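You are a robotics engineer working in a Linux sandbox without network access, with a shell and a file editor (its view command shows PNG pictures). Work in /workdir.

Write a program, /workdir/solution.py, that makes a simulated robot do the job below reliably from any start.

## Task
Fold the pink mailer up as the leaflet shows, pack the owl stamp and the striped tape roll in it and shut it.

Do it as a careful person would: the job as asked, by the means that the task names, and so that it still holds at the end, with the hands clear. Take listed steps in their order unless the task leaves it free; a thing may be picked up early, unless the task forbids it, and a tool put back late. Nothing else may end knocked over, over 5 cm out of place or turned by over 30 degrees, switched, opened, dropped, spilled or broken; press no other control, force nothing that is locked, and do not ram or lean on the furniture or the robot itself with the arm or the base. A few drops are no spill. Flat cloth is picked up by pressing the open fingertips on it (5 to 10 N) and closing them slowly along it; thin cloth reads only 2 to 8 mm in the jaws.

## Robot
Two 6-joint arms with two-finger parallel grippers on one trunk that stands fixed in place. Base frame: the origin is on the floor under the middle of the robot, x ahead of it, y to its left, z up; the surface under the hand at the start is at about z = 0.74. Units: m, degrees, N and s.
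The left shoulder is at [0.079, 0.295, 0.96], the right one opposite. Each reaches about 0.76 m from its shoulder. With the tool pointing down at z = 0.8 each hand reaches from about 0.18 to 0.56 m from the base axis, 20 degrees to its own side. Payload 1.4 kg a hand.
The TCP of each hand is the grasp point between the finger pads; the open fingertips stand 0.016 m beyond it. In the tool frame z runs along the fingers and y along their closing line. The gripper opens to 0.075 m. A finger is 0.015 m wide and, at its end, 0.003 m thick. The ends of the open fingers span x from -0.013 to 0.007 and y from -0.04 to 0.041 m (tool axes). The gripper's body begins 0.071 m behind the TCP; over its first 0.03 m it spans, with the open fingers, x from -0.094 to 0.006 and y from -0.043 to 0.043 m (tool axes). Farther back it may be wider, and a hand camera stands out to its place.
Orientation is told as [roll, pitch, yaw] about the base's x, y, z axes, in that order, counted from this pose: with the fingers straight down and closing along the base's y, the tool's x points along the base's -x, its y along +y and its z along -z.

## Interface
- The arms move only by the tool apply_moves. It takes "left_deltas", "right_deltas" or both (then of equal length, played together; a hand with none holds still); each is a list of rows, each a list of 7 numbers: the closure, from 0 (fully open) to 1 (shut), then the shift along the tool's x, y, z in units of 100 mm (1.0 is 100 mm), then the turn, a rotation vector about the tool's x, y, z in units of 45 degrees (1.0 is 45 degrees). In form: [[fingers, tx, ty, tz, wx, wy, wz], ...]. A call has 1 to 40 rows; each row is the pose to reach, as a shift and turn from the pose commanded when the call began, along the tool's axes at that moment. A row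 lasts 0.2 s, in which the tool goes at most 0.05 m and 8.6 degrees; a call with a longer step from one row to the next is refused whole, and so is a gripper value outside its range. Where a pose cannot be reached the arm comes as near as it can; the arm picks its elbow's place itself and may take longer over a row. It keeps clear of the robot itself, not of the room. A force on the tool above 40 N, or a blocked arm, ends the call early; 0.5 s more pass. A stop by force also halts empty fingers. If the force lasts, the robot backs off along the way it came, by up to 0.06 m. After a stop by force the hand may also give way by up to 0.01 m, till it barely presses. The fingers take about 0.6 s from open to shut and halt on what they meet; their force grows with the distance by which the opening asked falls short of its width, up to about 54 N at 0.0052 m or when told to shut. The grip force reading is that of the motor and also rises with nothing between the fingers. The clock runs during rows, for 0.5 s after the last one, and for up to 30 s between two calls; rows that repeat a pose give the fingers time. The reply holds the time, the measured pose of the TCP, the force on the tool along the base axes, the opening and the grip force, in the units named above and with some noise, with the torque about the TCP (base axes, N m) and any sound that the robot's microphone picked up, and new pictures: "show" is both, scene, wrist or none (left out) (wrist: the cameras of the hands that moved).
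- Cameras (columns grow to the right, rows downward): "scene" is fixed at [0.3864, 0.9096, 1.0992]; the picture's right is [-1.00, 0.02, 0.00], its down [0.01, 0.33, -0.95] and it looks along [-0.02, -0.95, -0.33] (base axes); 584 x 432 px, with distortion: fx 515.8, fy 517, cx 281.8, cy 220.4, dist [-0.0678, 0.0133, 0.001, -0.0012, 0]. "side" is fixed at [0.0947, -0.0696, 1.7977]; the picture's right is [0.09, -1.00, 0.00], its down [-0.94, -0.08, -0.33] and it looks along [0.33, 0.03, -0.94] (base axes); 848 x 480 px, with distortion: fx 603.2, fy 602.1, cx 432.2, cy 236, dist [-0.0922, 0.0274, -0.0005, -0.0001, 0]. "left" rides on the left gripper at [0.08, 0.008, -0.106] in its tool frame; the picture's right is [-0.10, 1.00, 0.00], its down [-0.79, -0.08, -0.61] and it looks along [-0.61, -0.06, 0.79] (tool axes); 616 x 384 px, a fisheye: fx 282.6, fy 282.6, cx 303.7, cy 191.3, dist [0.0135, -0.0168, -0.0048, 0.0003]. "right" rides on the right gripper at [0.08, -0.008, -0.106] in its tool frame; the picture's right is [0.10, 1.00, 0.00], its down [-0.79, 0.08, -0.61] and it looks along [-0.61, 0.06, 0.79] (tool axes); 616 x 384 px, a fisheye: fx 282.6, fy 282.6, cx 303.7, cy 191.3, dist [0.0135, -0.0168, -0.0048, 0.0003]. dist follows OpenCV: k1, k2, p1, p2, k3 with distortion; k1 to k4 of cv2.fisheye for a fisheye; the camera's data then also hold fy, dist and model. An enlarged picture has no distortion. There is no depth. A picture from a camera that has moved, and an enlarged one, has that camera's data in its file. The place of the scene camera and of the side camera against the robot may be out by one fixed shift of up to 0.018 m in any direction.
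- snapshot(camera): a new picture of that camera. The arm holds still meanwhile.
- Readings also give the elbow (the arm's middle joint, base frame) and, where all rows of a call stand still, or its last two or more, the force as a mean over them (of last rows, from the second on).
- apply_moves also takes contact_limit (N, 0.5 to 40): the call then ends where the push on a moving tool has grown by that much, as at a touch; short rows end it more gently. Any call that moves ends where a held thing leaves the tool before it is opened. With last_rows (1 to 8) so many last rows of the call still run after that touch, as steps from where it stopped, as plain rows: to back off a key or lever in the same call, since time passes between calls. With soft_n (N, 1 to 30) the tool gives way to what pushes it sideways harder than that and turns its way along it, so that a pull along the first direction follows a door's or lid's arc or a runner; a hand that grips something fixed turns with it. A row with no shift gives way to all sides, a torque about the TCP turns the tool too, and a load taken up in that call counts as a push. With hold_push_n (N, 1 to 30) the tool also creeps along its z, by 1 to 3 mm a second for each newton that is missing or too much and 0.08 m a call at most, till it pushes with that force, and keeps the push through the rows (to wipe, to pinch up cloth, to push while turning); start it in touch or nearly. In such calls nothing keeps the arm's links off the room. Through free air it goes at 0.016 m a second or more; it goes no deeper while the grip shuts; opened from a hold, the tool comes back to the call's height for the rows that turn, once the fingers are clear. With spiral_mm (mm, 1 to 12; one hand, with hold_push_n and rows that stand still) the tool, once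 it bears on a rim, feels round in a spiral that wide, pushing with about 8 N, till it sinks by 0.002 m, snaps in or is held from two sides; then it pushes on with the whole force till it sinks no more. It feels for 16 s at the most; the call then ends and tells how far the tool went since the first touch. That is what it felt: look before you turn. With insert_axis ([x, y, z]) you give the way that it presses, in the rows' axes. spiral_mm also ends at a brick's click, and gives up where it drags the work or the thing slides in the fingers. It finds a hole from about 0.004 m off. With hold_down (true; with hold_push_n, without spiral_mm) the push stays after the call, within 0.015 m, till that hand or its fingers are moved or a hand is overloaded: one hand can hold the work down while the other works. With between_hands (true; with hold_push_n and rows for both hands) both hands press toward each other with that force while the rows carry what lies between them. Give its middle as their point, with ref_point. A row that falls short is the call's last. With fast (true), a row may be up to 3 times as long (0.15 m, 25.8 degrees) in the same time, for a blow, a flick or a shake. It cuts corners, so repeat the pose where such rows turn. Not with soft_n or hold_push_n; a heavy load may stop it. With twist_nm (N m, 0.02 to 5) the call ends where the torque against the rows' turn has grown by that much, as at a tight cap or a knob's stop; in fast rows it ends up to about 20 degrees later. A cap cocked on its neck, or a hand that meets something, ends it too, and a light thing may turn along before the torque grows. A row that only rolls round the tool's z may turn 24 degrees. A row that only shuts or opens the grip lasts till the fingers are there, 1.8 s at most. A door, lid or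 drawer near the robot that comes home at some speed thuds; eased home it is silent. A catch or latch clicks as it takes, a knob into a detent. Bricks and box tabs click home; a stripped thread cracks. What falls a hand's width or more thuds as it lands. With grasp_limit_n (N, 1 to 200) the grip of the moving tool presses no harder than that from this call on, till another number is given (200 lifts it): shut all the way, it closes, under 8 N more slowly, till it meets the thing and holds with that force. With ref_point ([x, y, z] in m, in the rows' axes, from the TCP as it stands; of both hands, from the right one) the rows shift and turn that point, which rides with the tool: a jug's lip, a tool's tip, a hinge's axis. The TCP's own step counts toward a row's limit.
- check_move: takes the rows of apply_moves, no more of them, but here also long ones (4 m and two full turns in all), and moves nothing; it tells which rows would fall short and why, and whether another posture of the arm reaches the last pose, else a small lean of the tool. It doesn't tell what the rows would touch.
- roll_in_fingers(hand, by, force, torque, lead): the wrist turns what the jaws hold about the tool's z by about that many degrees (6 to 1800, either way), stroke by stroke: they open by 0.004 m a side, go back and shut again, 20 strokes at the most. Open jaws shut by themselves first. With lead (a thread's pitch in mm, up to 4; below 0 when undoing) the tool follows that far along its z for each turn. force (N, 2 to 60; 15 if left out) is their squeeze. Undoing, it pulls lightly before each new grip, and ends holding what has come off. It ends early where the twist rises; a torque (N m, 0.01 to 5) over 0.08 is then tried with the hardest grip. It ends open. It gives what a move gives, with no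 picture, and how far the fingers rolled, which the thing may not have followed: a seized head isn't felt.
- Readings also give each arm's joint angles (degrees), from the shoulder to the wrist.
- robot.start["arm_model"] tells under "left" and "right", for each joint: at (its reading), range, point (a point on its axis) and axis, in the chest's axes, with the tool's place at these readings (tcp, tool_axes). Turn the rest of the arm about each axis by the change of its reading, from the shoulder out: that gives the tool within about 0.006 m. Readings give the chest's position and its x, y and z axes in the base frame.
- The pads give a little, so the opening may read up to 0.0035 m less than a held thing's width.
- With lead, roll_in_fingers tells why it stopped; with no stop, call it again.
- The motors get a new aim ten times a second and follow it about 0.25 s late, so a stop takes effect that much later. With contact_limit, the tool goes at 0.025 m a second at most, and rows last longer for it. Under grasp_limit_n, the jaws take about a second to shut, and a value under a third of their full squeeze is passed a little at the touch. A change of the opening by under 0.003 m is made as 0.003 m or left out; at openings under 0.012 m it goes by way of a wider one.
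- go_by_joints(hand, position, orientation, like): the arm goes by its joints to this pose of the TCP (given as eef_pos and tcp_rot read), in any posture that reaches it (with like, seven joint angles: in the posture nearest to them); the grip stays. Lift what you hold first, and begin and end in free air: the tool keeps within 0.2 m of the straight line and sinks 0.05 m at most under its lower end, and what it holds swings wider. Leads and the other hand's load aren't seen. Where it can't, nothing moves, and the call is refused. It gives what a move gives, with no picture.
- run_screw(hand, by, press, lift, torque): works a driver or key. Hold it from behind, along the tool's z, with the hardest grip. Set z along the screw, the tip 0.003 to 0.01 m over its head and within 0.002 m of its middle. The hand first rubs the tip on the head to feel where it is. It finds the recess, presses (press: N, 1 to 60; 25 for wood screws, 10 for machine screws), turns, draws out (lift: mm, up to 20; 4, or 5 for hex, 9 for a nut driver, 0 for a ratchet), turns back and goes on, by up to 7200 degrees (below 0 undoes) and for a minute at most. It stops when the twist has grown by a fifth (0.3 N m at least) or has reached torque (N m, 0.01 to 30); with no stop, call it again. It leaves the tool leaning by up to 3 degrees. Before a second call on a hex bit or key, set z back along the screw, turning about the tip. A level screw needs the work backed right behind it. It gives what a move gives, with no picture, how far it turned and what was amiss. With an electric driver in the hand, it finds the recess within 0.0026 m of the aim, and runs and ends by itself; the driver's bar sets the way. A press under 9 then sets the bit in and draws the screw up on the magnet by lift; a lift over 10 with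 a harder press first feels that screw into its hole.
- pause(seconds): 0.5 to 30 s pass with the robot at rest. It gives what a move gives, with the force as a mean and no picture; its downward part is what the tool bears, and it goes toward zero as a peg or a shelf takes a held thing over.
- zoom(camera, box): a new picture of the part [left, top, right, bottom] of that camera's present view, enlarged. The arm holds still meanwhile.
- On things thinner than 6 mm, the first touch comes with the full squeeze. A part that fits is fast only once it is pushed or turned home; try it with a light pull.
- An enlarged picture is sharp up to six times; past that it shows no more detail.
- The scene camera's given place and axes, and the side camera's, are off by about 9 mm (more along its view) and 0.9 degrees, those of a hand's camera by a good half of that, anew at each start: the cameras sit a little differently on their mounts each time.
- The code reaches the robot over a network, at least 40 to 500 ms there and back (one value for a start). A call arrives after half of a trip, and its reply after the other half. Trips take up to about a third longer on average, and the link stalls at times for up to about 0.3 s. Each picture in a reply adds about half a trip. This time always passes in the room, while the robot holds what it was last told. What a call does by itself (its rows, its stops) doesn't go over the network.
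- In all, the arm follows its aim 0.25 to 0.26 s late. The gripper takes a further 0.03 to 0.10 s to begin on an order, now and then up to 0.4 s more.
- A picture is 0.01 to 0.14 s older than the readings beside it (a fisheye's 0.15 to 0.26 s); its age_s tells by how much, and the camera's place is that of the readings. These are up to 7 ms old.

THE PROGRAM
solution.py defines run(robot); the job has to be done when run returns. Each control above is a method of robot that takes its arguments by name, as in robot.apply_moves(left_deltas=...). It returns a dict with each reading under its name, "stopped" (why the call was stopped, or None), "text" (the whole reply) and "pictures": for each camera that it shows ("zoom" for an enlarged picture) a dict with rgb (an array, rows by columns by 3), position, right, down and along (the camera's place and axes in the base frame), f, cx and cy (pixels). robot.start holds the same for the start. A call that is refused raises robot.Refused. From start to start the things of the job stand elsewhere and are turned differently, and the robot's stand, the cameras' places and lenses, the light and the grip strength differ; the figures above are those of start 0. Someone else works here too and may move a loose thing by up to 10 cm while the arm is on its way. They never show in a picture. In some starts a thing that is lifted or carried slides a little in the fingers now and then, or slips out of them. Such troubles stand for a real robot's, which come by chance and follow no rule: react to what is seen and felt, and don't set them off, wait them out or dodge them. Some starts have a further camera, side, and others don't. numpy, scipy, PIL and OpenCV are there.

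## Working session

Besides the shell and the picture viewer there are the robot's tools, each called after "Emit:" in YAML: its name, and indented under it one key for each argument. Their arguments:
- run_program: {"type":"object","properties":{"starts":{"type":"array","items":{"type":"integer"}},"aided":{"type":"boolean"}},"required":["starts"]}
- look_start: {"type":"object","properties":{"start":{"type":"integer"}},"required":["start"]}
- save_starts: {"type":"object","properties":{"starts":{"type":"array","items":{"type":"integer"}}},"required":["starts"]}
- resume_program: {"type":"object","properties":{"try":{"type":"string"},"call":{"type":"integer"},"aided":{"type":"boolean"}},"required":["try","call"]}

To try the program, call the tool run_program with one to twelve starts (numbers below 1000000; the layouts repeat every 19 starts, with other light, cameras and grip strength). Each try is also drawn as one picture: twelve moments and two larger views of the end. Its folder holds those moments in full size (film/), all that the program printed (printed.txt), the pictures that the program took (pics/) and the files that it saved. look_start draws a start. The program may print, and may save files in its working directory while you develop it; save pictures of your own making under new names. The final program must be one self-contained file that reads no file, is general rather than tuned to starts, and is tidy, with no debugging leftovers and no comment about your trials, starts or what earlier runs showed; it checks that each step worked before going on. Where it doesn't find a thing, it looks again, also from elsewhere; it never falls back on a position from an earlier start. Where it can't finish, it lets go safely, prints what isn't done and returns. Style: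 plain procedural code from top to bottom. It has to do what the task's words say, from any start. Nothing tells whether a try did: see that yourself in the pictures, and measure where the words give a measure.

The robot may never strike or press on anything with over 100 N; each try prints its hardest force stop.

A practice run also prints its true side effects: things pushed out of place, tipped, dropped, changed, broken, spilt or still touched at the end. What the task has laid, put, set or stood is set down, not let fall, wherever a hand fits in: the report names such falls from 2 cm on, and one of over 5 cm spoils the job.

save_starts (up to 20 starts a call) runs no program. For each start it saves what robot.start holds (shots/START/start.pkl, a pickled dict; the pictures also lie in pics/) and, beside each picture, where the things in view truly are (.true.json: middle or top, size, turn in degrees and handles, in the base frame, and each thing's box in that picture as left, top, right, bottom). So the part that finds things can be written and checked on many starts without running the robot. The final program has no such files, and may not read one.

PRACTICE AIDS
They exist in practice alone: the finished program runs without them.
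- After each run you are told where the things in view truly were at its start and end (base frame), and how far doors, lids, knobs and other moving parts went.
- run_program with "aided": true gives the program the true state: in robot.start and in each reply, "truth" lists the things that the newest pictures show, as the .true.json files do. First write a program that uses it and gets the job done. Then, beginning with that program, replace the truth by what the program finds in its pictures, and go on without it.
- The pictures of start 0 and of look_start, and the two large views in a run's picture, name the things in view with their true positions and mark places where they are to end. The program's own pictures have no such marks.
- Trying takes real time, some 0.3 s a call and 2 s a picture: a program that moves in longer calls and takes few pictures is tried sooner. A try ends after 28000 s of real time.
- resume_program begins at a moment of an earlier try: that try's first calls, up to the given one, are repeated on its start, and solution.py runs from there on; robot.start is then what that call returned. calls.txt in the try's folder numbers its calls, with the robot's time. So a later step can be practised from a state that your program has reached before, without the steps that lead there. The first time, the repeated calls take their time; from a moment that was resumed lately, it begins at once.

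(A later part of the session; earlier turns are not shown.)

View /workdir/m.png

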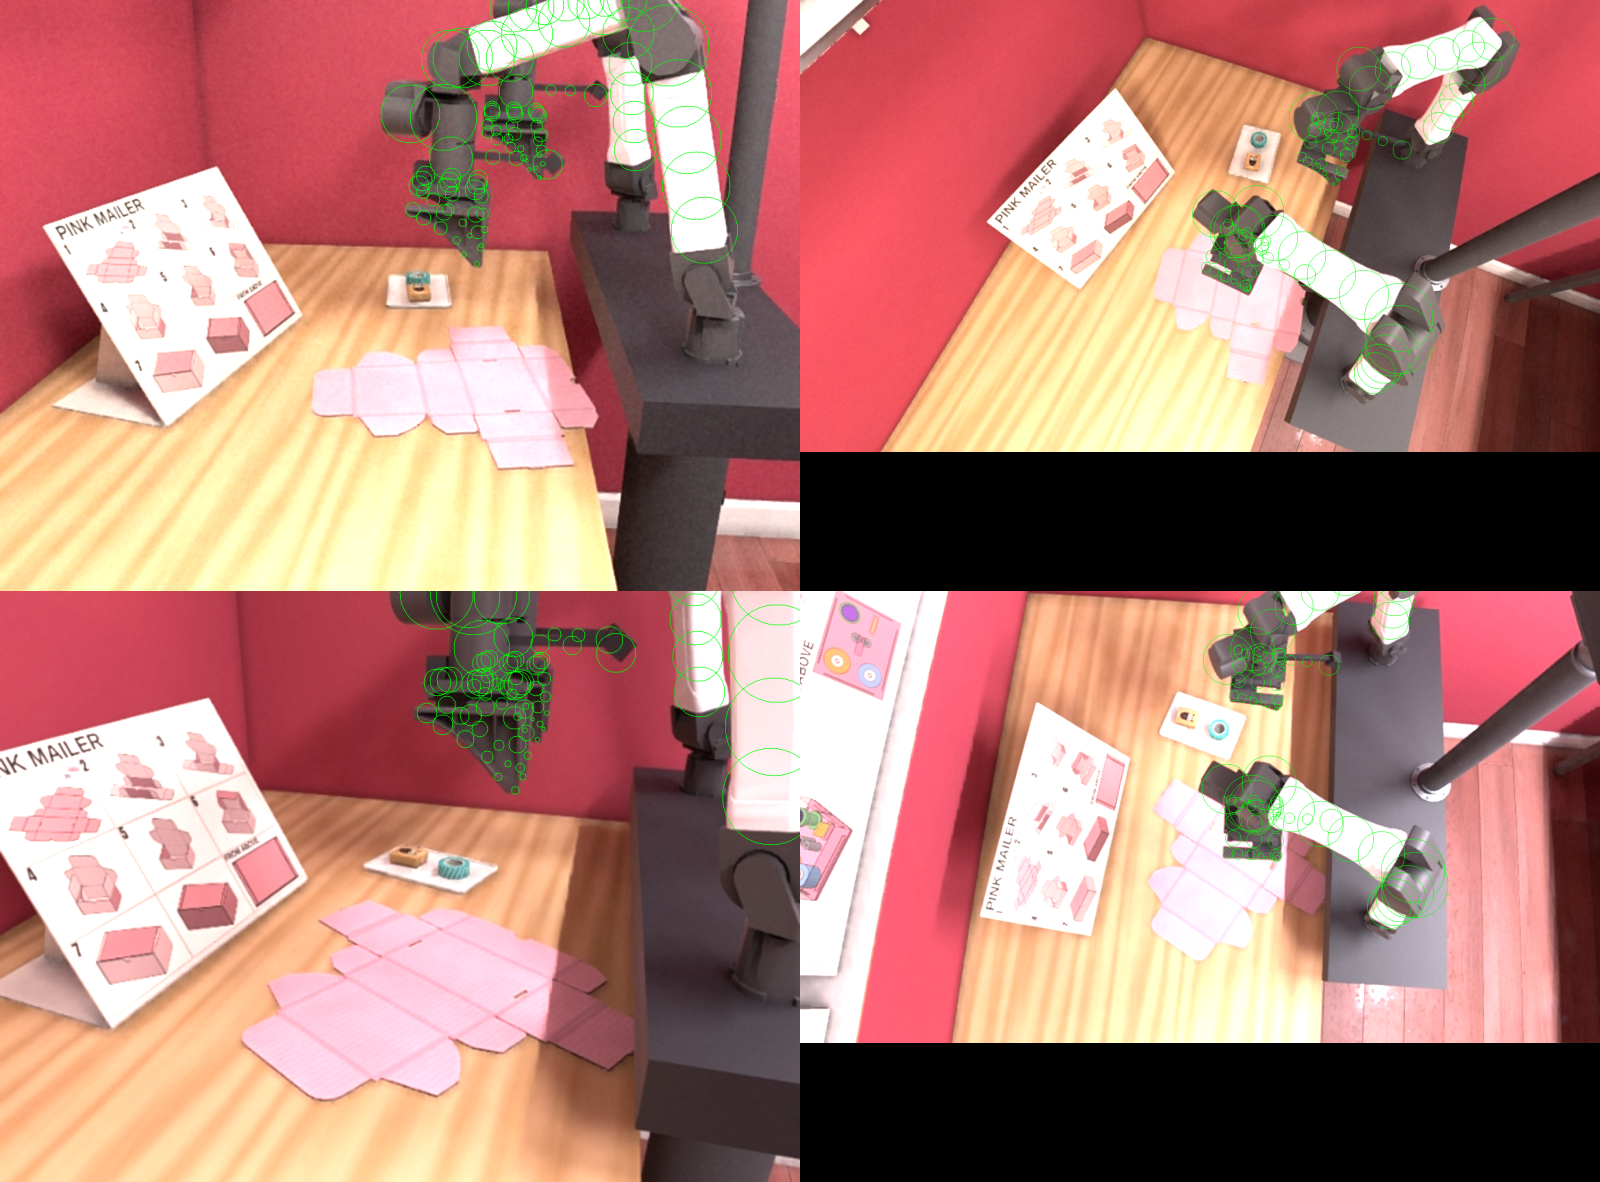

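```bash
cd /workdir; ls; ls dev dev/n; wc -l dev/n/*.py
```

```text
__pycache__
dev
m.png
m0.png
m1.png
pics
runs
shots
solution.py
start0
dev:
blank_raw.png
cal0.py
clearB.pkl
e1.py
e2.py
e3.py
e4.py
e5.py
e6.py
e7.py
e8.py
ex0.py
ex1.py
kin0.py
lib0.py
mk.sh
mont.py
n
parts
pr.sh
pr0.py
t1.py
t10.py
t11.py
t12.py
t2.py
t3.py
t4.py
t5.py
t6.py
t7.py
t8.py
t9.py
txt.py
vis0.py
vis1.py
world0.py

dev/n:
core.py
dbg.py
e1.py
fake.py
lg.py
mk.sh
model.py
ops.py
t.py
t2.py
t3.py
t4.py
t5.py
t6.py
t7.py
vis.py
world.py
  364 dev/n/core.py
   62 dev/n/dbg.py
   21 dev/n/e1.py
   31 dev/n/fake.py
    4 dev/n/lg.py
   80 dev/n/model.py
  146 dev/n/ops.py
   13 dev/n/t.py
   21 dev/n/t2.py
    7 dev/n/t3.py
   13 dev/n/t4.py
   11 dev/n/t5.py
   15 dev/n/t6.py
   26 dev/n/t7.py
  148 dev/n/vis.py
  131 dev/n/world.py
 1093 total
```

```bash
cd /workdir/dev/n; cat core.py
```

```text
import re
from itertools import product
from types import SimpleNamespace

import cv2
import numpy as np
from scipy.spatial.distance import cdist
from scipy.spatial.transform import Rotation as Rot

HANDS = ('left', 'right')
OTHER = {'left': 'right', 'right': 'left'}
SIDE = {'left': -1, 'right': 1}
TABLE = 0.74
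U, V, UP = np.eye(3)
NO_FORCE = np.zeros(3)
S = SimpleNamespace()


class Trouble(Exception):
    """A step did not go as planned."""


# ---------------------------------------------------------------- geometry

def unit(v):
    return np.asarray(v, float) / np.linalg.norm(v)


def cs(deg):
    return np.cos(np.radians(deg)), np.sin(np.radians(deg))


def rotv(v):
    return cv2.Rodrigues(np.asarray(v, float))[0]


def rot(axis, deg):
    return rotv(unit(axis) * np.radians(deg))


def logr(R):
    return Rot.from_matrix(R).as_rotvec()


def T(p, R):
    M = np.eye(4)
    M[:3, :3], M[:3, 3] = R, p
    return M


def apply(M, P):
    return np.asarray(P) @ M[:3, :3].T + M[:3, 3]


def frame(z, x):
    """Tool axes with the fingers along z and the tool's x as near to x as can be."""
    z = unit(z)
    x = unit(x - z * (np.asarray(x) @ z))
    return np.c_[x, np.cross(z, x), z]


def blend(A, B, t):
    return T(A[:3, 3] * (1 - t) + B[:3, 3] * t, A[:3, :3] @ rotv(logr(A[:3, :3].T @ B[:3, :3]) * t))


def apart(A, B):
    return np.linalg.norm(A[:3, 3] - B[:3, 3]), np.degrees(np.linalg.norm(logr(A[:3, :3].T @ B[:3, :3])))


# ---------------------------------------------------------------- the arms

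JOINTS = [0, 1, 3, 4, 5, 6]
STIFFNESS = np.array([80, 80, 80, 10, 10, 10.])
HALF_OPEN = 0.0375
TIP = np.array([0.001, 0, 0.016])


def chain(axes, points, tool, q):
    """Tool poses, joint axes and joint points for rows of joint angles."""
    q = np.radians(np.atleast_2d(q))
    R, p = np.tile(np.eye(3), (len(q), 1, 1)), np.zeros((len(q), 3))
    ax, pt = [], []
    for i in range(6):
        ax.append(R @ axes[i])
        pt.append(R @ points[i] + p)
        R = R @ Rot.from_rotvec(q[:, i:i + 1] * axes[i]).as_matrix()
        p = pt[-1] - R @ points[i]
    M = np.tile(np.eye(4), (len(q), 1, 1))
    M[:, :3, :3], M[:, :3, 3] = R, p
    return M @ tool, np.stack(ax, 1), np.stack(pt, 1)


def read_arms(start):
    """Both arm models, turned to all joints at zero."""
    S.arm = {}
    for h in HANDS:
        m, chest = start['arm_model'][h], np.array(start['chest position'])
        axes = np.array([unit(m['axis'][j]) for j in JOINTS])
        tool = T(m['tcp'] + chest, Rot.from_matrix(np.array(m['tool_axes']).T).as_matrix())
        M, ax, pt = chain(axes, np.array(m['point'])[JOINTS] + chest, tool, -np.array(m['at'])[JOINTS])
        S.arm[h] = SimpleNamespace(axes=ax[0], points=pt[0], tool=M[0], range=np.array(m['range'])[JOINTS])


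def fk(h, q):
    a = S.arm[h]
    return chain(a.axes, a.points, a.tool, q)


def ik(h, G):
    """Elbow-up joint angles for a stack of tool poses; out of reach, the elbow comes out overstretched."""
    a, s = S.arm[h], SIDE[h]
    P = a.points
    wrist = np.array([P[5, 0], P[0, 1], P[5, 2]])
    D = np.reshape(G, (-1, 4, 4)) @ np.linalg.inv(a.tool)
    W = D[:, :3, :3] @ wrist + D[:, :3, 3] - P[0]
    yaw = np.arctan2(W[:, 1], W[:, 0])
    M = Rot.from_rotvec(-yaw[:, None] * UP).as_matrix() @ D[:, :3, :3]
    pitch = np.arctan2(s * M[:, 0, 1], s * M[:, 2, 1])
    roll = np.arctan2(s * M[:, 1, 0], -s * M[:, 1, 2])
    upper, fore, link = [(b - c)[2] + 1j * (b - c)[0] for b, c in ((P[2], P[1]), (P[3], P[2]), (wrist, P[3]))]
    end = W[:, 2] + 1j * np.hypot(W[:, 0], W[:, 1]) - (P[1] - P[0]) @ [1j, 0, 1] - link * np.exp(1j * pitch)
    cosine = (abs(end) ** 2 - abs(upper) ** 2 - abs(fore) ** 2) / (2 * abs(upper) * abs(fore))
    elbow = np.arccos(np.clip(cosine, -1, 1)) - np.angle(fore / upper) - 2 * np.maximum(cosine - 1, 0)
    shoulder = np.angle(end / (upper + fore * np.exp(1j * elbow)))
    bend = np.angle(np.exp(1j * (pitch - shoulder - elbow)))
    return np.degrees(np.c_[s * yaw, shoulder, elbow, bend, np.arccos(np.clip(M[:, 1, 1], -1, 1)), roll])


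def joints(h, reply=None):
    return np.array((reply or S.last)[h + '_joint angles'])[JOINTS]


def reading(h, reply=None):
    r = reply or S.last
    return T(r[h + '_eef_pos'], Rot.from_euler('xyz', r[h + '_tcp_rot'], degrees=True).as_matrix() * [-1, 1, -1])


def true_pose(h, reply=None):
    """The tool's pose with the joint offsets that the cameras have found."""
    q = joints(h, reply)
    M = fk(h, [q, q + S.offset[h]])[0]
    return reading(h, reply) @ np.linalg.inv(M[0]) @ M[1]


def in_box(h, point=TIP):
    """Where a point of the tool is, in the mailer's frame."""
    return apply(np.linalg.inv(S.box) @ true_pose(h), point)


def way(place, R, grip, point=TIP, force=NO_FORCE):
    """A waypoint in the mailer's frame: the tool's point at that place, pushing with that force."""
    return SimpleNamespace(pose=T(place - R @ point, R), grip=grip, point=np.asarray(point), force=np.asarray(force, float))


def pushing(w, force):
    return SimpleNamespace(**{**vars(w), 'force': np.asarray(force, float)})


def shifted(w, by):
    return way(apply(w.pose, w.point) + by, w.pose[:3, :3], w.grip, w.point)


def corner(R, toward, grip=1., finger=None):
    """The corner of the fingertips that leads in a direction."""
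    y = HALF_OPEN * (1 - grip)
    ys = (-y - 0.0025, y + 0.0025) if finger is None else (finger * y, finger * (y + 0.0025))
    C = np.array(list(product((-0.0046, 0.0065), ys, [0.016])))
    lead = C @ R.T @ toward
    weight = np.exp((lead - lead.max()) / 0.0004)
    return weight @ C / weight.sum()


def aims(h, ways):
    """Joint angles at the waypoints, and the angles to command so that the soft joints give the forces there."""
    G = S.box @ np.array([w.pose for w in ways])
    q = ik(h, G)
    _, ax, pt = fk(h, q)
    at = np.array([apply(g, w.point) for g, w in zip(G, ways)])
    F = np.array([w.force for w in ways]) @ S.box[:3, :3].T
    return q, q - S.offset[h] + np.degrees(np.einsum('nji,ni->nj', np.cross(ax, at[:, None] - pt), F) / STIFFNESS)


# ---------------------------------------------------------------- room to move

FINGER_BALLS = np.array([(1, 1.5, 12, 4), (4, 4, -10, 5), (-16, 3, 0, 4), (-27, 5, -18, 6), (0, 8, -32, 9), (-48, 8, -34, 9),
                         (-70, 10, -46, 10), (-85, 11, -56, 10), (-4, 11, -56, 11), (-44, 11, -56, 11)]) / 1000
BODY_BALLS = np.array([(x, y, -83, 14) for x in (-8, -44, -80) for y in (-30, 0, 30)]
                      + [(-44, 0, -115, 29), (10, 0, -120, 10), (40, 0, -120, 10), (80, 0, -115, 20)]) / 1000
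BALL_RADII = np.r_[np.tile(FINGER_BALLS[:, 3], 2), BODY_BALLS[:, 3], 0.045, 0.04, 0.04, 0.038, [0.033] * 4, 0.045, 0.05, [0.042] * 4]
IS_TIP = np.isin(np.arange(len(BALL_RADII)), [0, 1, 2, 10, 11, 12])
BEAM = np.array([[-0.1, -0.42, 0.8], [0.16, 0.42, 0.86]])


def balls(h, q, grip):
    """Centres of the spheres that stand for fingers, gripper, camera, wrist and forearm."""
    M, ax, pt = fk(h, q)
    gap = HALF_OPEN * (1 - np.broadcast_to(grip, len(M)))[:, None, None] * V
    fingers = FINGER_BALLS[:, :3] + gap
    local = np.concatenate([fingers, fingers * [1, -1, 1], np.tile(BODY_BALLS[:, :3], (len(M), 1, 1))], 1)
    arm = [pt[:, j] + k * ax[:, j] for j, k in ((4, -0.026), (4, 0.02), (3, -0.02), (3, 0.02))]
    forearm = pt[:, 2] - pt[:, 3]
    arm += [pt[:, 3] + t * (0.94 * forearm + 0.23 * np.cross(ax[:, 2], forearm)) for t in np.linspace(0.2, 0.95, 5)]
    arm += [pt[:, 2] + t * (pt[:, 1] - pt[:, 2]) for t in np.linspace(0, 0.8, 5)]
    return np.concatenate([local @ M[:, :3, :3].transpose(0, 2, 1) + M[:, None, :3, 3], np.stack(arm, 1)], 1)


def joint_room(h, q):
    """Distance from the joints' ends, at 2 mm a degree."""
    lo, hi = S.arm[h].range.T
    return 0.002 * np.minimum(q - lo - [0, 0, 14, 0, 8, 0], hi - q - [0, 0, 0, 0, 8, 0]).min()


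def beam_room(B):
    out = np.maximum(BEAM[0] - B, B - BEAM[1])
    return (np.linalg.norm(np.maximum(out, 0), axis=-1) + np.minimum(out.max(-1), 0) - BALL_RADII).min()


def thing_room(B, points, which):
    """Distance of some of the spheres from the table and from points on things."""
    B, r = B[:, which].reshape(-1, 3), np.tile(BALL_RADII[which], len(B))
    return (np.minimum(B[:, 2] - TABLE, cdist(B, points).min(1)) - r).min()


def arm_room(A, B):
    """Distance between the arms, row by row."""
    return (np.linalg.norm(A[:, :, None] - B[:, None], axis=-1) - BALL_RADII[:, None] - BALL_RADII).min()


def balls_now(h):
    return balls(h, np.array([joints(h) + S.offset[h], ik(h, S.command[h])[0]]), S.grip[h])


def option(h, ways, things, cost=0., **notes):
    """One way of doing a step with a hand, with the room that it leaves."""
    q, told = aims(h, ways)
    room = min(joint_room(h, q - S.offset[h]), joint_room(h, told), 0.004 * (17 - np.abs(told + S.offset[h] - q).max()))
    o = SimpleNamespace(hand=h, ways=ways, cost=cost, room=room, **notes)
    if room > -0.01:
        grips = [w.grip for w in ways]
        o.balls, o.told = balls(h, q, grips), balls(h, told, grips)
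        o.room = min(room, beam_room(o.balls), beam_room(o.told), thing_room(o.balls, things, ~IS_TIP) + 0.01)
    return o


def merit(room, cost):
    return min(room, 0.02) + 0.15 * min(room, 0.05) - cost


def best(options, helpers=None):
    """The roomiest option, or the roomiest pair of a working and a helping hand."""
    def ranked(some):
        return sorted((o for o in some if o.room > 0), key=lambda o: -merit(o.room, o.cost))
    found, top = None, -np.inf
    helpers = None if helpers is None else ranked(helpers)
    for a in ranked(options)[:40]:
        for b in [None] if helpers is None else [b for b in helpers if b.hand != a.hand][:40]:
            room, cost = (a.room, a.cost) if b is None else (min(a.room, b.room), a.cost + b.cost)
            if b is not None and merit(room, cost) > top:
                room = min(room, arm_room(a.balls, b.balls[-1:]), arm_room(a.told, b.told[-1:]))
            if room > 0 and merit(room, cost) > top:
                found, top, S.room = a if b is None else (a, b), merit(room, cost), room
    if found is None:
        raise Trouble('no room for the hands')
    return found


# ---------------------------------------------------------------- moving

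def note(reply):
    if 'left_eef_pos' in reply:
        S.last = reply
    return reply


def play(poses, grips, **settings):
    """Sends commanded poses row by row; raises Trouble where the robot does not get through."""
    count = len(next(iter(poses.values())))
    for i in range(0, count, 40):
        rows = {}
        for h in poses:
            steps = np.linalg.inv(S.command[h]) @ np.array(poses[h][i:i + 40])
            rows[h + '_deltas'] = np.c_[grips[h][i:i + 40], steps[:, :3, 3] * 10, np.degrees(logr(steps[:, :3, :3])) / 45].tolist()
        reply = note(S.robot.apply_moves(**rows, **settings))
        short = reply['stopped'] or re.search(r'out of reach.*', reply['text'])
        for h in poses:
            S.command[h], S.grip[h] = poses[h][i:i + 40][-1], grips[h][i:i + 40][-1]
        if short:
            S.command = {h: reading(h) for h in HANDS}
            raise Trouble('a move was cut short: %s' % (reply['stopped'] or short[0]))


def follow(step=0.02, turn=6., rest=0, limit=None, **ways):
    """Moves one or both hands through waypoints, together; step and turn are the most per row."""
    ways = {h: w if isinstance(w, list) else [w] for h, w in ways.items()}
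    goals, poses, grips = {}, {}, {}
    for h, W in ways.items():
        q, told = aims(h, W)
        goals[h] = S.box @ np.array([w.pose for w in W]) @ np.linalg.inv(fk(h, q)[0]) @ fk(h, told + S.trim[h])[0]
        poses[h], grips[h] = [S.command[h]], [S.grip[h]]
    for k in range(max(map(len, ways.values()))):
        ends = {h: min(k, len(ways[h]) - 1) for h in ways}
        gaps = np.array([apart(poses[h][-1], goals[h][ends[h]]) for h in ways])
        n = max(1, int(np.ceil((gaps / [step, turn]).max())))
        for h, j in ends.items():
            begin = poses[h][-1]
            poses[h] += [blend(begin, goals[h][j], (i + 1) / n) for i in range(n)]
            grips[h] += list(np.linspace(grips[h][-1], ways[h][j].grip, n + 1)[1:])
    play({h: p[1:] + p[-1:] * rest for h, p in poses.items()}, {h: g[1:] + g[-1:] * rest for h, g in grips.items()},
         **({} if limit is None else {'grasp_limit_n': limit}))


def retrim(h, w, gain=1., most=3.):
    """Takes what the joints fall short of a waypoint into the next commands; gives the miss of its point."""
    short = aims(h, [w])[0][0] - ik(h, true_pose(h))[0]
    S.trim[h] = np.clip(S.trim[h] + gain * short, -most, most)
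    return np.linalg.norm(in_box(h, w.point) - apply(w.pose, w.point))


def settle(h, w, within=0.001):
    """Brings a hand to a waypoint in free air, against the joints' friction."""
    for _ in range(4):
        follow(rest=1, **{h: w})
        if np.linalg.norm(in_box(h, w.point) - apply(w.pose, w.point)) < within:
            return
        retrim(h, w)


def travel(h, goal, grip=None):
    """Takes a hand through free air to a waypoint or to joint angles, by the shortest roomy way."""
    begin, S.trim[h] = ik(h, S.command[h])[0], np.zeros(6)
    end, grip = (goal, S.grip[h] if grip is None else grip) if isinstance(goal, np.ndarray) else (aims(h, [goal])[1][0], goal.grip)
    things, other, every = obstacles(), balls_now(OTHER[h]), np.ones(len(BALL_RADII), bool)

    def room(q):
        B = np.concatenate([balls(h, q + S.offset[h], g) for g in {grip, S.grip[h]}])
        return min(thing_room(B, things, every), beam_room(B), arm_room(B, other[:1]), arm_room(B, other[1:]))

    def line(a, b):
        ends = fk(h, [a, b])[0]
        return np.linspace(a, b, 2 + int(max(np.abs(a - b).max() / 4, *np.divide(apart(*ends), [0.015, 5]))))[1:]

    need = min(0.02, room(np.array([begin, end])) - 0.003)
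    dice = np.random.default_rng(0)
    lo, hi = S.arm[h].range.T
    middle = (begin + end) / 2 + dice.normal(size=(400, 6)) * [20, 25, 20, 20, 20, 20] * dice.uniform(0.1, 1.2, (400, 1))
    middle = np.clip(middle, lo + 12, hi - 12)
    routes = [[begin, m, end] for m in [(begin + end) / 2, *middle]]
    routes += [[begin, begin + m - routes[0][1], end + m - routes[0][1], end] for m in middle]
    for route in sorted(routes, key=lambda r: np.linalg.norm(np.diff(r, axis=0) * [2, 2, 2, 1, 1, 0.5], axis=1).sum()):
        if len(route) > 3 and joint_room(h, np.array(route[1:-1])) < 0.01 or room(np.array(route[1:-1])) < need:
            continue
        path = np.concatenate([line(a, b) for a, b in zip(route, route[1:])])
        if room(path) >= need:
            break
    else:
        raise Trouble('no free way for the %s hand' % h)
    poses, M = [S.command[h]], fk(h, path)[0]
    for here, ahead in zip(M, [*M[1:], None]):
        while (np.divide(apart(poses[-1], here), [0.045, 8.]) > 1).any():
            poses.append(blend(poses[-1], here, 0.9 / np.divide(apart(poses[-1], here), [0.045, 8.]).max()))
        if ahead is None or (np.divide(apart(poses[-1], ahead), [0.04, 8.]) > 1).any():
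            poses.append(here)
    poses = poses[1:] + poses[-1:]
    play({h: poses}, {h: [grip] * len(poses)})
```

```bash
cd /workdir/dev/n; cat model.py; cat vis.py
```

```text
# ---------------------------------------------------------------- the mailer

HALF = 0.0015


def make_panels():
    """The blank's panels as it lies flat: u to the right, v toward the lid, from the middle of the base."""
    panels = {}

    def add(name, parent, hinge, out, outline):
        outline, out = np.array(outline) / 1000, np.asarray(out, float)
        if cv2.contourArea(outline.astype(np.float32), True) < 0:
            outline = outline[::-1]
        hull = cv2.convexHull(outline.astype(np.float32))[:, 0].astype(float)
        normals = np.array([unit([e[1], -e[0]]) for e in np.roll(hull, -1, 0) - hull])
        grid = np.stack(np.meshgrid(*[np.linspace(a, b, 2 + int((b - a) / 0.009)) for a, b in zip(hull.min(0), hull.max(0))]), -1).reshape(-1, 2)
        limits = np.sum(hull * normals, 1)
        dots = np.r_[grid[(grid @ normals.T - limits).max(1) < 1e-4], hull]
        panels[name] = SimpleNamespace(parent=parent, hinge=out * hinge / 1000 + HALF * UP, out=out, axis=np.cross(out, UP),
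                                       length=(outline @ out[:2]).max() - hinge / 1000, outline=outline, normals=normals, limits=limits,
                                       dots=np.c_[dots, np.full(len(dots), HALF)], chain=panels[parent].chain + [name] if parent else [])

    def mirrored(half):
        return half + [(-u, v) for u, v in half[::-1]]

    add('base', None, 0, V, mirrored([(88.3, -51.6), (88.3, 51.6)]))
    add('front wall', 'base', 51.6, -V, mirrored([(4, -104.5), (8.5, -108), (10.5, -114.3), (85, -114.3), (85, -51.6)]))
    add('back wall', 'base', 51.6, V, mirrored([(85, 51.6), (85, 114.5)]))
    add('lid', 'back wall', 114.5, V, mirrored([(76.5, 114.5), (76.5, 213.5)]))
    add('tuck flap', 'lid', 213.5, V, mirrored([(72.5, 213.5), (72.5, 249), (70.8, 257), (66, 264), (59, 268.7), (51, 270.3)]))
    ear = np.array([(85, 54.7), (128, 54.7), (131.7, 58.5), (131.7, 96.5), (107.5, 110.5), (85, 112)])
    wing = np.array([(76.5, 117), (85, 117.5), (95, 121), (104, 127), (112, 135), (120, 145), (130.5, 159), (130.5, 187.5), (76.5, 206.5)])
    for side, s in SIDE.items():
        def strip(near, wide, far, narrow):
            return [(s * near, -wide), (s * far, -narrow), (s * far, narrow), (s * near, wide)]
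        add(side + ' front ear', 'front wall', 85, s * U, ear * [s, -1])
        add(side + ' back ear', 'back wall', 85, s * U, ear * [s, 1])
        add(side + ' outer wall', 'base', 88.3, s * U, strip(88.3, 52.7, 151.3, 52.7))
        add(side + ' wall top', side + ' outer wall', 151.3, s * U, strip(151.3, 48.9, 158, 48.7))
        add(side + ' inner wall', side + ' wall top', 158, s * U, strip(158, 48.7, 218.5, 45.7))
        add(side + ' lid wing', 'lid', 76.5, s * U, wing * [s, 1])
    return panels


def make_edges():
    """Points along the panels' edges, their directions, their panels and the crease that each lies on."""
    found = []
    for i, (name, p) in enumerate(PANELS.items()):
        for a, b in zip(p.outline, np.roll(p.outline, -1, 0)):
            n, along = max(1, int(np.linalg.norm(b - a) / 0.004)), np.r_[unit(b - a), 0]
            for t in (np.arange(n) + 0.5) / n:
                x = np.r_[a + (b - a) * t, HALF]
                creases = [j for j, (other, q) in enumerate(PANELS.items())
                           if q.parent and name in (other, q.parent) and abs(along @ q.axis) > 0.99 and abs((x - q.hinge) @ q.out) < 1e-4]
                if abs(x[0]) < 0.218 or abs(x[1]) > 0.012:
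                    found.append((x, along, i, creases[0] if creases else 0))
    return [np.array(column) for column in zip(*found)]


PANELS = make_panels()
HINGES = list(PANELS)[1:]
MOVES_WITH = np.array([[k in p.chain for k in HINGES] for p in PANELS.values()])
EDGE_POINTS, EDGE_ALONG, EDGE_PANEL, EDGE_CREASE = make_edges()


def panel_frames(box, angles):
    frames = {'base': box}
    for name in HINGES:
        p = PANELS[name]
        R = rot(p.axis, angles[name])
        frames[name] = frames[p.parent] @ T(p.hinge - R @ p.hinge, R)
    return frames


def obstacles(without=(), **angles):
    """Points on the mailer and on the things around it."""
    frames = panel_frames(S.box, {**S.angles, **angles})
    return np.concatenate([S.room_points, *[apply(frames[k], p.dots) for k, p in PANELS.items() if not set(without) & set(p.chain)]])


# ---------------------------------------------------------------- pictures

def given_pose(pic):
    return T(pic['position'], Rot.from_matrix(np.c_[pic['right'], pic['down'], pic['along']]).as_matrix())


def project(pic, camera, points):
    X = (np.atleast_2d(points) - camera[:3, 3]) @ camera[:3, :3]
    if pic.get('model') == 'fisheye':
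        r = np.hypot(X[:, 0], X[:, 1])
        angle = np.arctan2(r, X[:, 2])
        x, y = X[:, :2].T * angle * np.polyval([*pic['dist'][::-1], 1], angle ** 2) / np.maximum(r, 1e-9)
    else:
        x, y = X[:, :2].T / np.maximum(X[:, 2], 1e-3)
        if 'dist' in pic:
            (k1, k2, p1, p2, k3), (x, y) = pic['dist'], np.clip([x, y], -1.5, 1.5)
            r2 = x * x + y * y
            s = np.polyval([k3, k2, k1, 1], r2)
            x, y = x * s + 2 * p1 * x * y + p2 * (r2 + 2 * x * x), y * s + p1 * (r2 + 2 * y * y) + 2 * p2 * x * y
    return np.c_[pic['cx'] + pic['f'] * x, pic['cy'] + pic.get('fy', pic['f']) * y]


def edge_normals(pic, camera, points, along):
    """Pixels of edge points, the edges' normals there, and how the pixels move with the points."""
    at = project(pic, camera, points)
    slopes = np.stack([(project(pic, camera, points + 1e-5 * e) - at) / 1e-5 for e in np.eye(3)], 2)
    t = np.einsum('nij,nj->ni', slopes, along)
    return at, np.c_[t[:, 1], -t[:, 0]] / (np.linalg.norm(t, axis=1)[:, None] + 1e-9), slopes


def sample(image, xy, how=cv2.INTER_LINEAR):
    xy = xy.astype(np.float32)
    return cv2.remap(image, xy[..., 0], xy[..., 1], how, borderMode=cv2.BORDER_REPLICATE)


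def covered(frames, eye, points, own, reach=0.995, grow=0.002):
    """Which sight lines from the eye pass through a panel other than their own."""
    hit = np.zeros(len(points), bool)
    for i, (name, p) in enumerate(PANELS.items()):
        M = frames[name]
        e, X = (eye - M[:3, 3]) @ M[:3, :3], (points - M[:3, 3]) @ M[:3, :3]
        t = (HALF - e[2]) / (X[:, 2] - e[2] + 1e-12)
        Q = e[:2] + t[:, None] * (X[:, :2] - e[:2])
        hit |= ((Q @ p.normals.T - p.limits).max(1) < grow) & (t > 0) & (t < reach) & (own != i)
    return hit


def behind_arms(view, points):
    """Which points the arms hide from a camera."""
    eye = view.camera[:3, 3]
    sight = points - eye
    far = np.linalg.norm(sight, axis=1)[:, None]
    B, r = view.arms - eye, np.tile(BALL_RADII, 2)
    ahead = sight / far @ B.T
    return ((np.sum(B * B, 1) - ahead ** 2 < r * r) & (ahead > r + 0.06) & (ahead < far)).any(1)


def visible_edges(view, box, angles, panels=None):
    frames, eye = panel_frames(box, angles), view.camera[:3, 3]
    M = np.array(list(frames.values()))[EDGE_PANEL]
    P, along, normal = np.einsum('nij,nj->ni', M[:, :3, :3], EDGE_POINTS) + M[:, :3, 3], np.einsum('nij,nj->ni', M[:, :3, :3], EDGE_ALONG), M[:, :3, 2]
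    sight = (eye - P) / np.linalg.norm(eye - P, axis=1)[:, None]
    facing = np.sum(sight * normal, 1)
    P += normal * np.sign(facing)[:, None] * HALF
    fold = np.array([0, *[angles[k] for k in HINGES]])[EDGE_CREASE]
    at = project(view.pic, view.camera, P)
    keep = (np.abs(facing) > 0.12) & ((EDGE_CREASE == 0) | (fold > 50) & (facing < 0)) & (sight @ view.camera[:3, 2] < -0.3)
    keep &= ((at > 3) & (at < np.array(view.pic['rgb'].shape[1::-1]) - 4)).all(1)
    i = np.flatnonzero(keep if panels is None else keep & panels[EDGE_PANEL])
    i = i[~covered(frames, eye, P[i], EDGE_PANEL[i]) & ~behind_arms(view, P[i])]
    P, out = P[i], np.cross(along[i], normal[i])
    at, n, slopes = edge_normals(view.pic, view.camera, P, along[i])
    n *= np.sign(np.einsum('ni,nij,nj->n', n, slopes, out))[:, None]
    return SimpleNamespace(points=P, at=at, normal=n, slopes=slopes, panel=EDGE_PANEL[i], crease=EDGE_CREASE[i] > 0, frames=frames,
                           free=~covered(frames, eye, P + out * 0.006, EDGE_PANEL[i], 10, 0.001))


def features(pic):
    """Brightness, blueness, how pink a pixel is, and whether it shows the robot."""
    plain = 'dist' in pic
    im = cv2.GaussianBlur(pic['rgb'].astype(np.float32), (0, 0), 0.7 if plain else 1.2)
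    logs = np.log(im + 6)
    red, blue = logs[..., 0] - logs[..., 1], logs[..., 2] - logs[..., 1]
    pink = ramp(blue, -0.2, -0.08) * np.maximum(ramp(red, 0.1, 0.16), ramp(im[..., 0], 235, 247)) * ramp(red, 0.85, 0.7) * ramp(im[..., 0], 60, 85)
    dark = ((im[..., 0] < 110) & (red < 0.24) & (blue > -0.17)).astype(np.uint8)
    dark = cv2.dilate(cv2.morphologyEx(dark, cv2.MORPH_OPEN, np.ones((5, 5) if plain else (9, 9), np.uint8)), np.ones((7, 7), np.uint8))
    return np.dstack([logs.mean(2), blue, pink, dark]).astype(np.float32)


def ramp(x, low, high):
    return np.clip((x - low) / (high - low), 0, 1)


def match_edges(view, e, reach, outline_only=False):
    """Offset along each edge's normal to the likeliest border of a pink face, and its weight."""
    s, along = np.arange(-reach - 4, reach + 4.01, 0.5), np.c_[-e.normal[:, 1], e.normal[:, 0]]
    strips = sum(sample(view.features, (e.at + k * along)[:, None] + s[:, None] * e.normal[:, None]) for k in (-1.2, 0, 1.2)) / 3

    def at(k):
        return strips[:, 8 + k:strips.shape[1] - 8 + k]

    change, s = at(2) - at(-2), s[8:-8]
    step = np.hypot(change[..., 0], 1.5 * change[..., 1])
    peak = np.pad((step[:, 1:-1] >= step[:, :-2]) & (step[:, 1:-1] > step[:, 2:]), ((0, 0), (1, 1)))
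    score = peak * ramp(step, 0.04, 0.16) * np.minimum(at(-4), at(-7))[..., 2] * (np.maximum(at(0), at(4))[..., 3] < 0.3)
    score = score * np.where(e.free[:, None], 1 - 0.8 * np.maximum(at(5), at(8))[..., 2], 0. if outline_only else 1.)
    score *= np.exp(-0.5 * (s / (0.7 * reach)) ** 2)
    k, row = np.clip(score.argmax(1), 1, len(s) - 2), np.arange(len(score))
    a, b, c = step[row, k - 1], step[row, k], step[row, k + 1]
    return s[k] + 0.5 * np.clip(0.5 * (a - c) / np.minimum(a - 2 * b + c, -1e-6), -1, 1), score[row, k] * (score[row, k] > 0.12)


FINGER_OUTLINE = np.array([(6.5, 19.57, -40), (6.5, 13.33, -25), (6.5, 7.83, -12), (6.5, 6.34, -5), (6.5, 5.53, 0), (6.5, 4.06, 8), (6.5, 3.01, 14),
                           (6.5, 2.55, 16), (6.5, 0, 16), (-4.56, 0, 16), (-11.84, 0, 8), (-18.36, 0, 0), (-24.85, 0, -10), (-31.31, 0, -20)]) / 1000


def find_mount(h, reply):
    """Where a hand's camera sits on its tool, from the outline of the open fingers, and how much of it fits."""
    pic = reply['pictures'][h]
    given = np.linalg.inv(reading(h, reply)) @ given_pose(pic)
    P, along = [], []
    for s in (-1, 1):
        outline = (FINGER_OUTLINE + HALF_OPEN * V) * [1, s, 1]
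        for a, b, n in zip(outline, outline[1:], [5, 5, 4, 3, 4, 4, 1, 2, 3, 3, 3, 3, 3]):
            P += [a + (b - a) * t for t in (np.arange(n) + 0.5) / n]
            along += [(a - b) * s] * n
    P, red = np.array(P), cv2.GaussianBlur(pic['rgb'][..., 0].astype(np.float32), (0, 0), 0.7)
    prior, x, mount = np.diag(np.repeat([0.004, 0.006], 3) ** -2), np.zeros(6), given
    for reach in (20, 14, 10, 6, 4, 3, 3):
        at, normal, slopes = edge_normals(pic, mount, P, np.array(along))
        s = np.arange(-reach - 1, reach + 1.01, 0.25)
        strips = sample(red, at[:, None] + s[:, None] * normal[:, None], cv2.INTER_CUBIC)
        step = (strips[:, 8:] - strips[:, :-8]) * (strips[:, :-8] < 140)
        offset, found = s[4:-4][step.argmax(1)], step.max(1) > 25
        g = np.einsum('ni,nij->nj', normal, slopes)
        J, dx = -np.c_[g, np.cross(P - mount[:3, 3], g)], np.zeros(6)
        for i in range(6):
            w = found / (1 + ((offset - J @ dx) / max(0.6, reach / 4 * (3 - i))) ** 2)
            dx = np.linalg.solve(J.T @ (J * w[:, None]) + prior, J.T @ (w * offset) - prior @ x)
        x += dx
        mount = nudged(given, x)
    return mount, np.mean(found & (np.abs(offset - J @ dx) < 0.7))


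def nudged(M, x):
    return T(M[:3, 3] + x[:3], rotv(x[3:6]) @ M[:3, :3])
```

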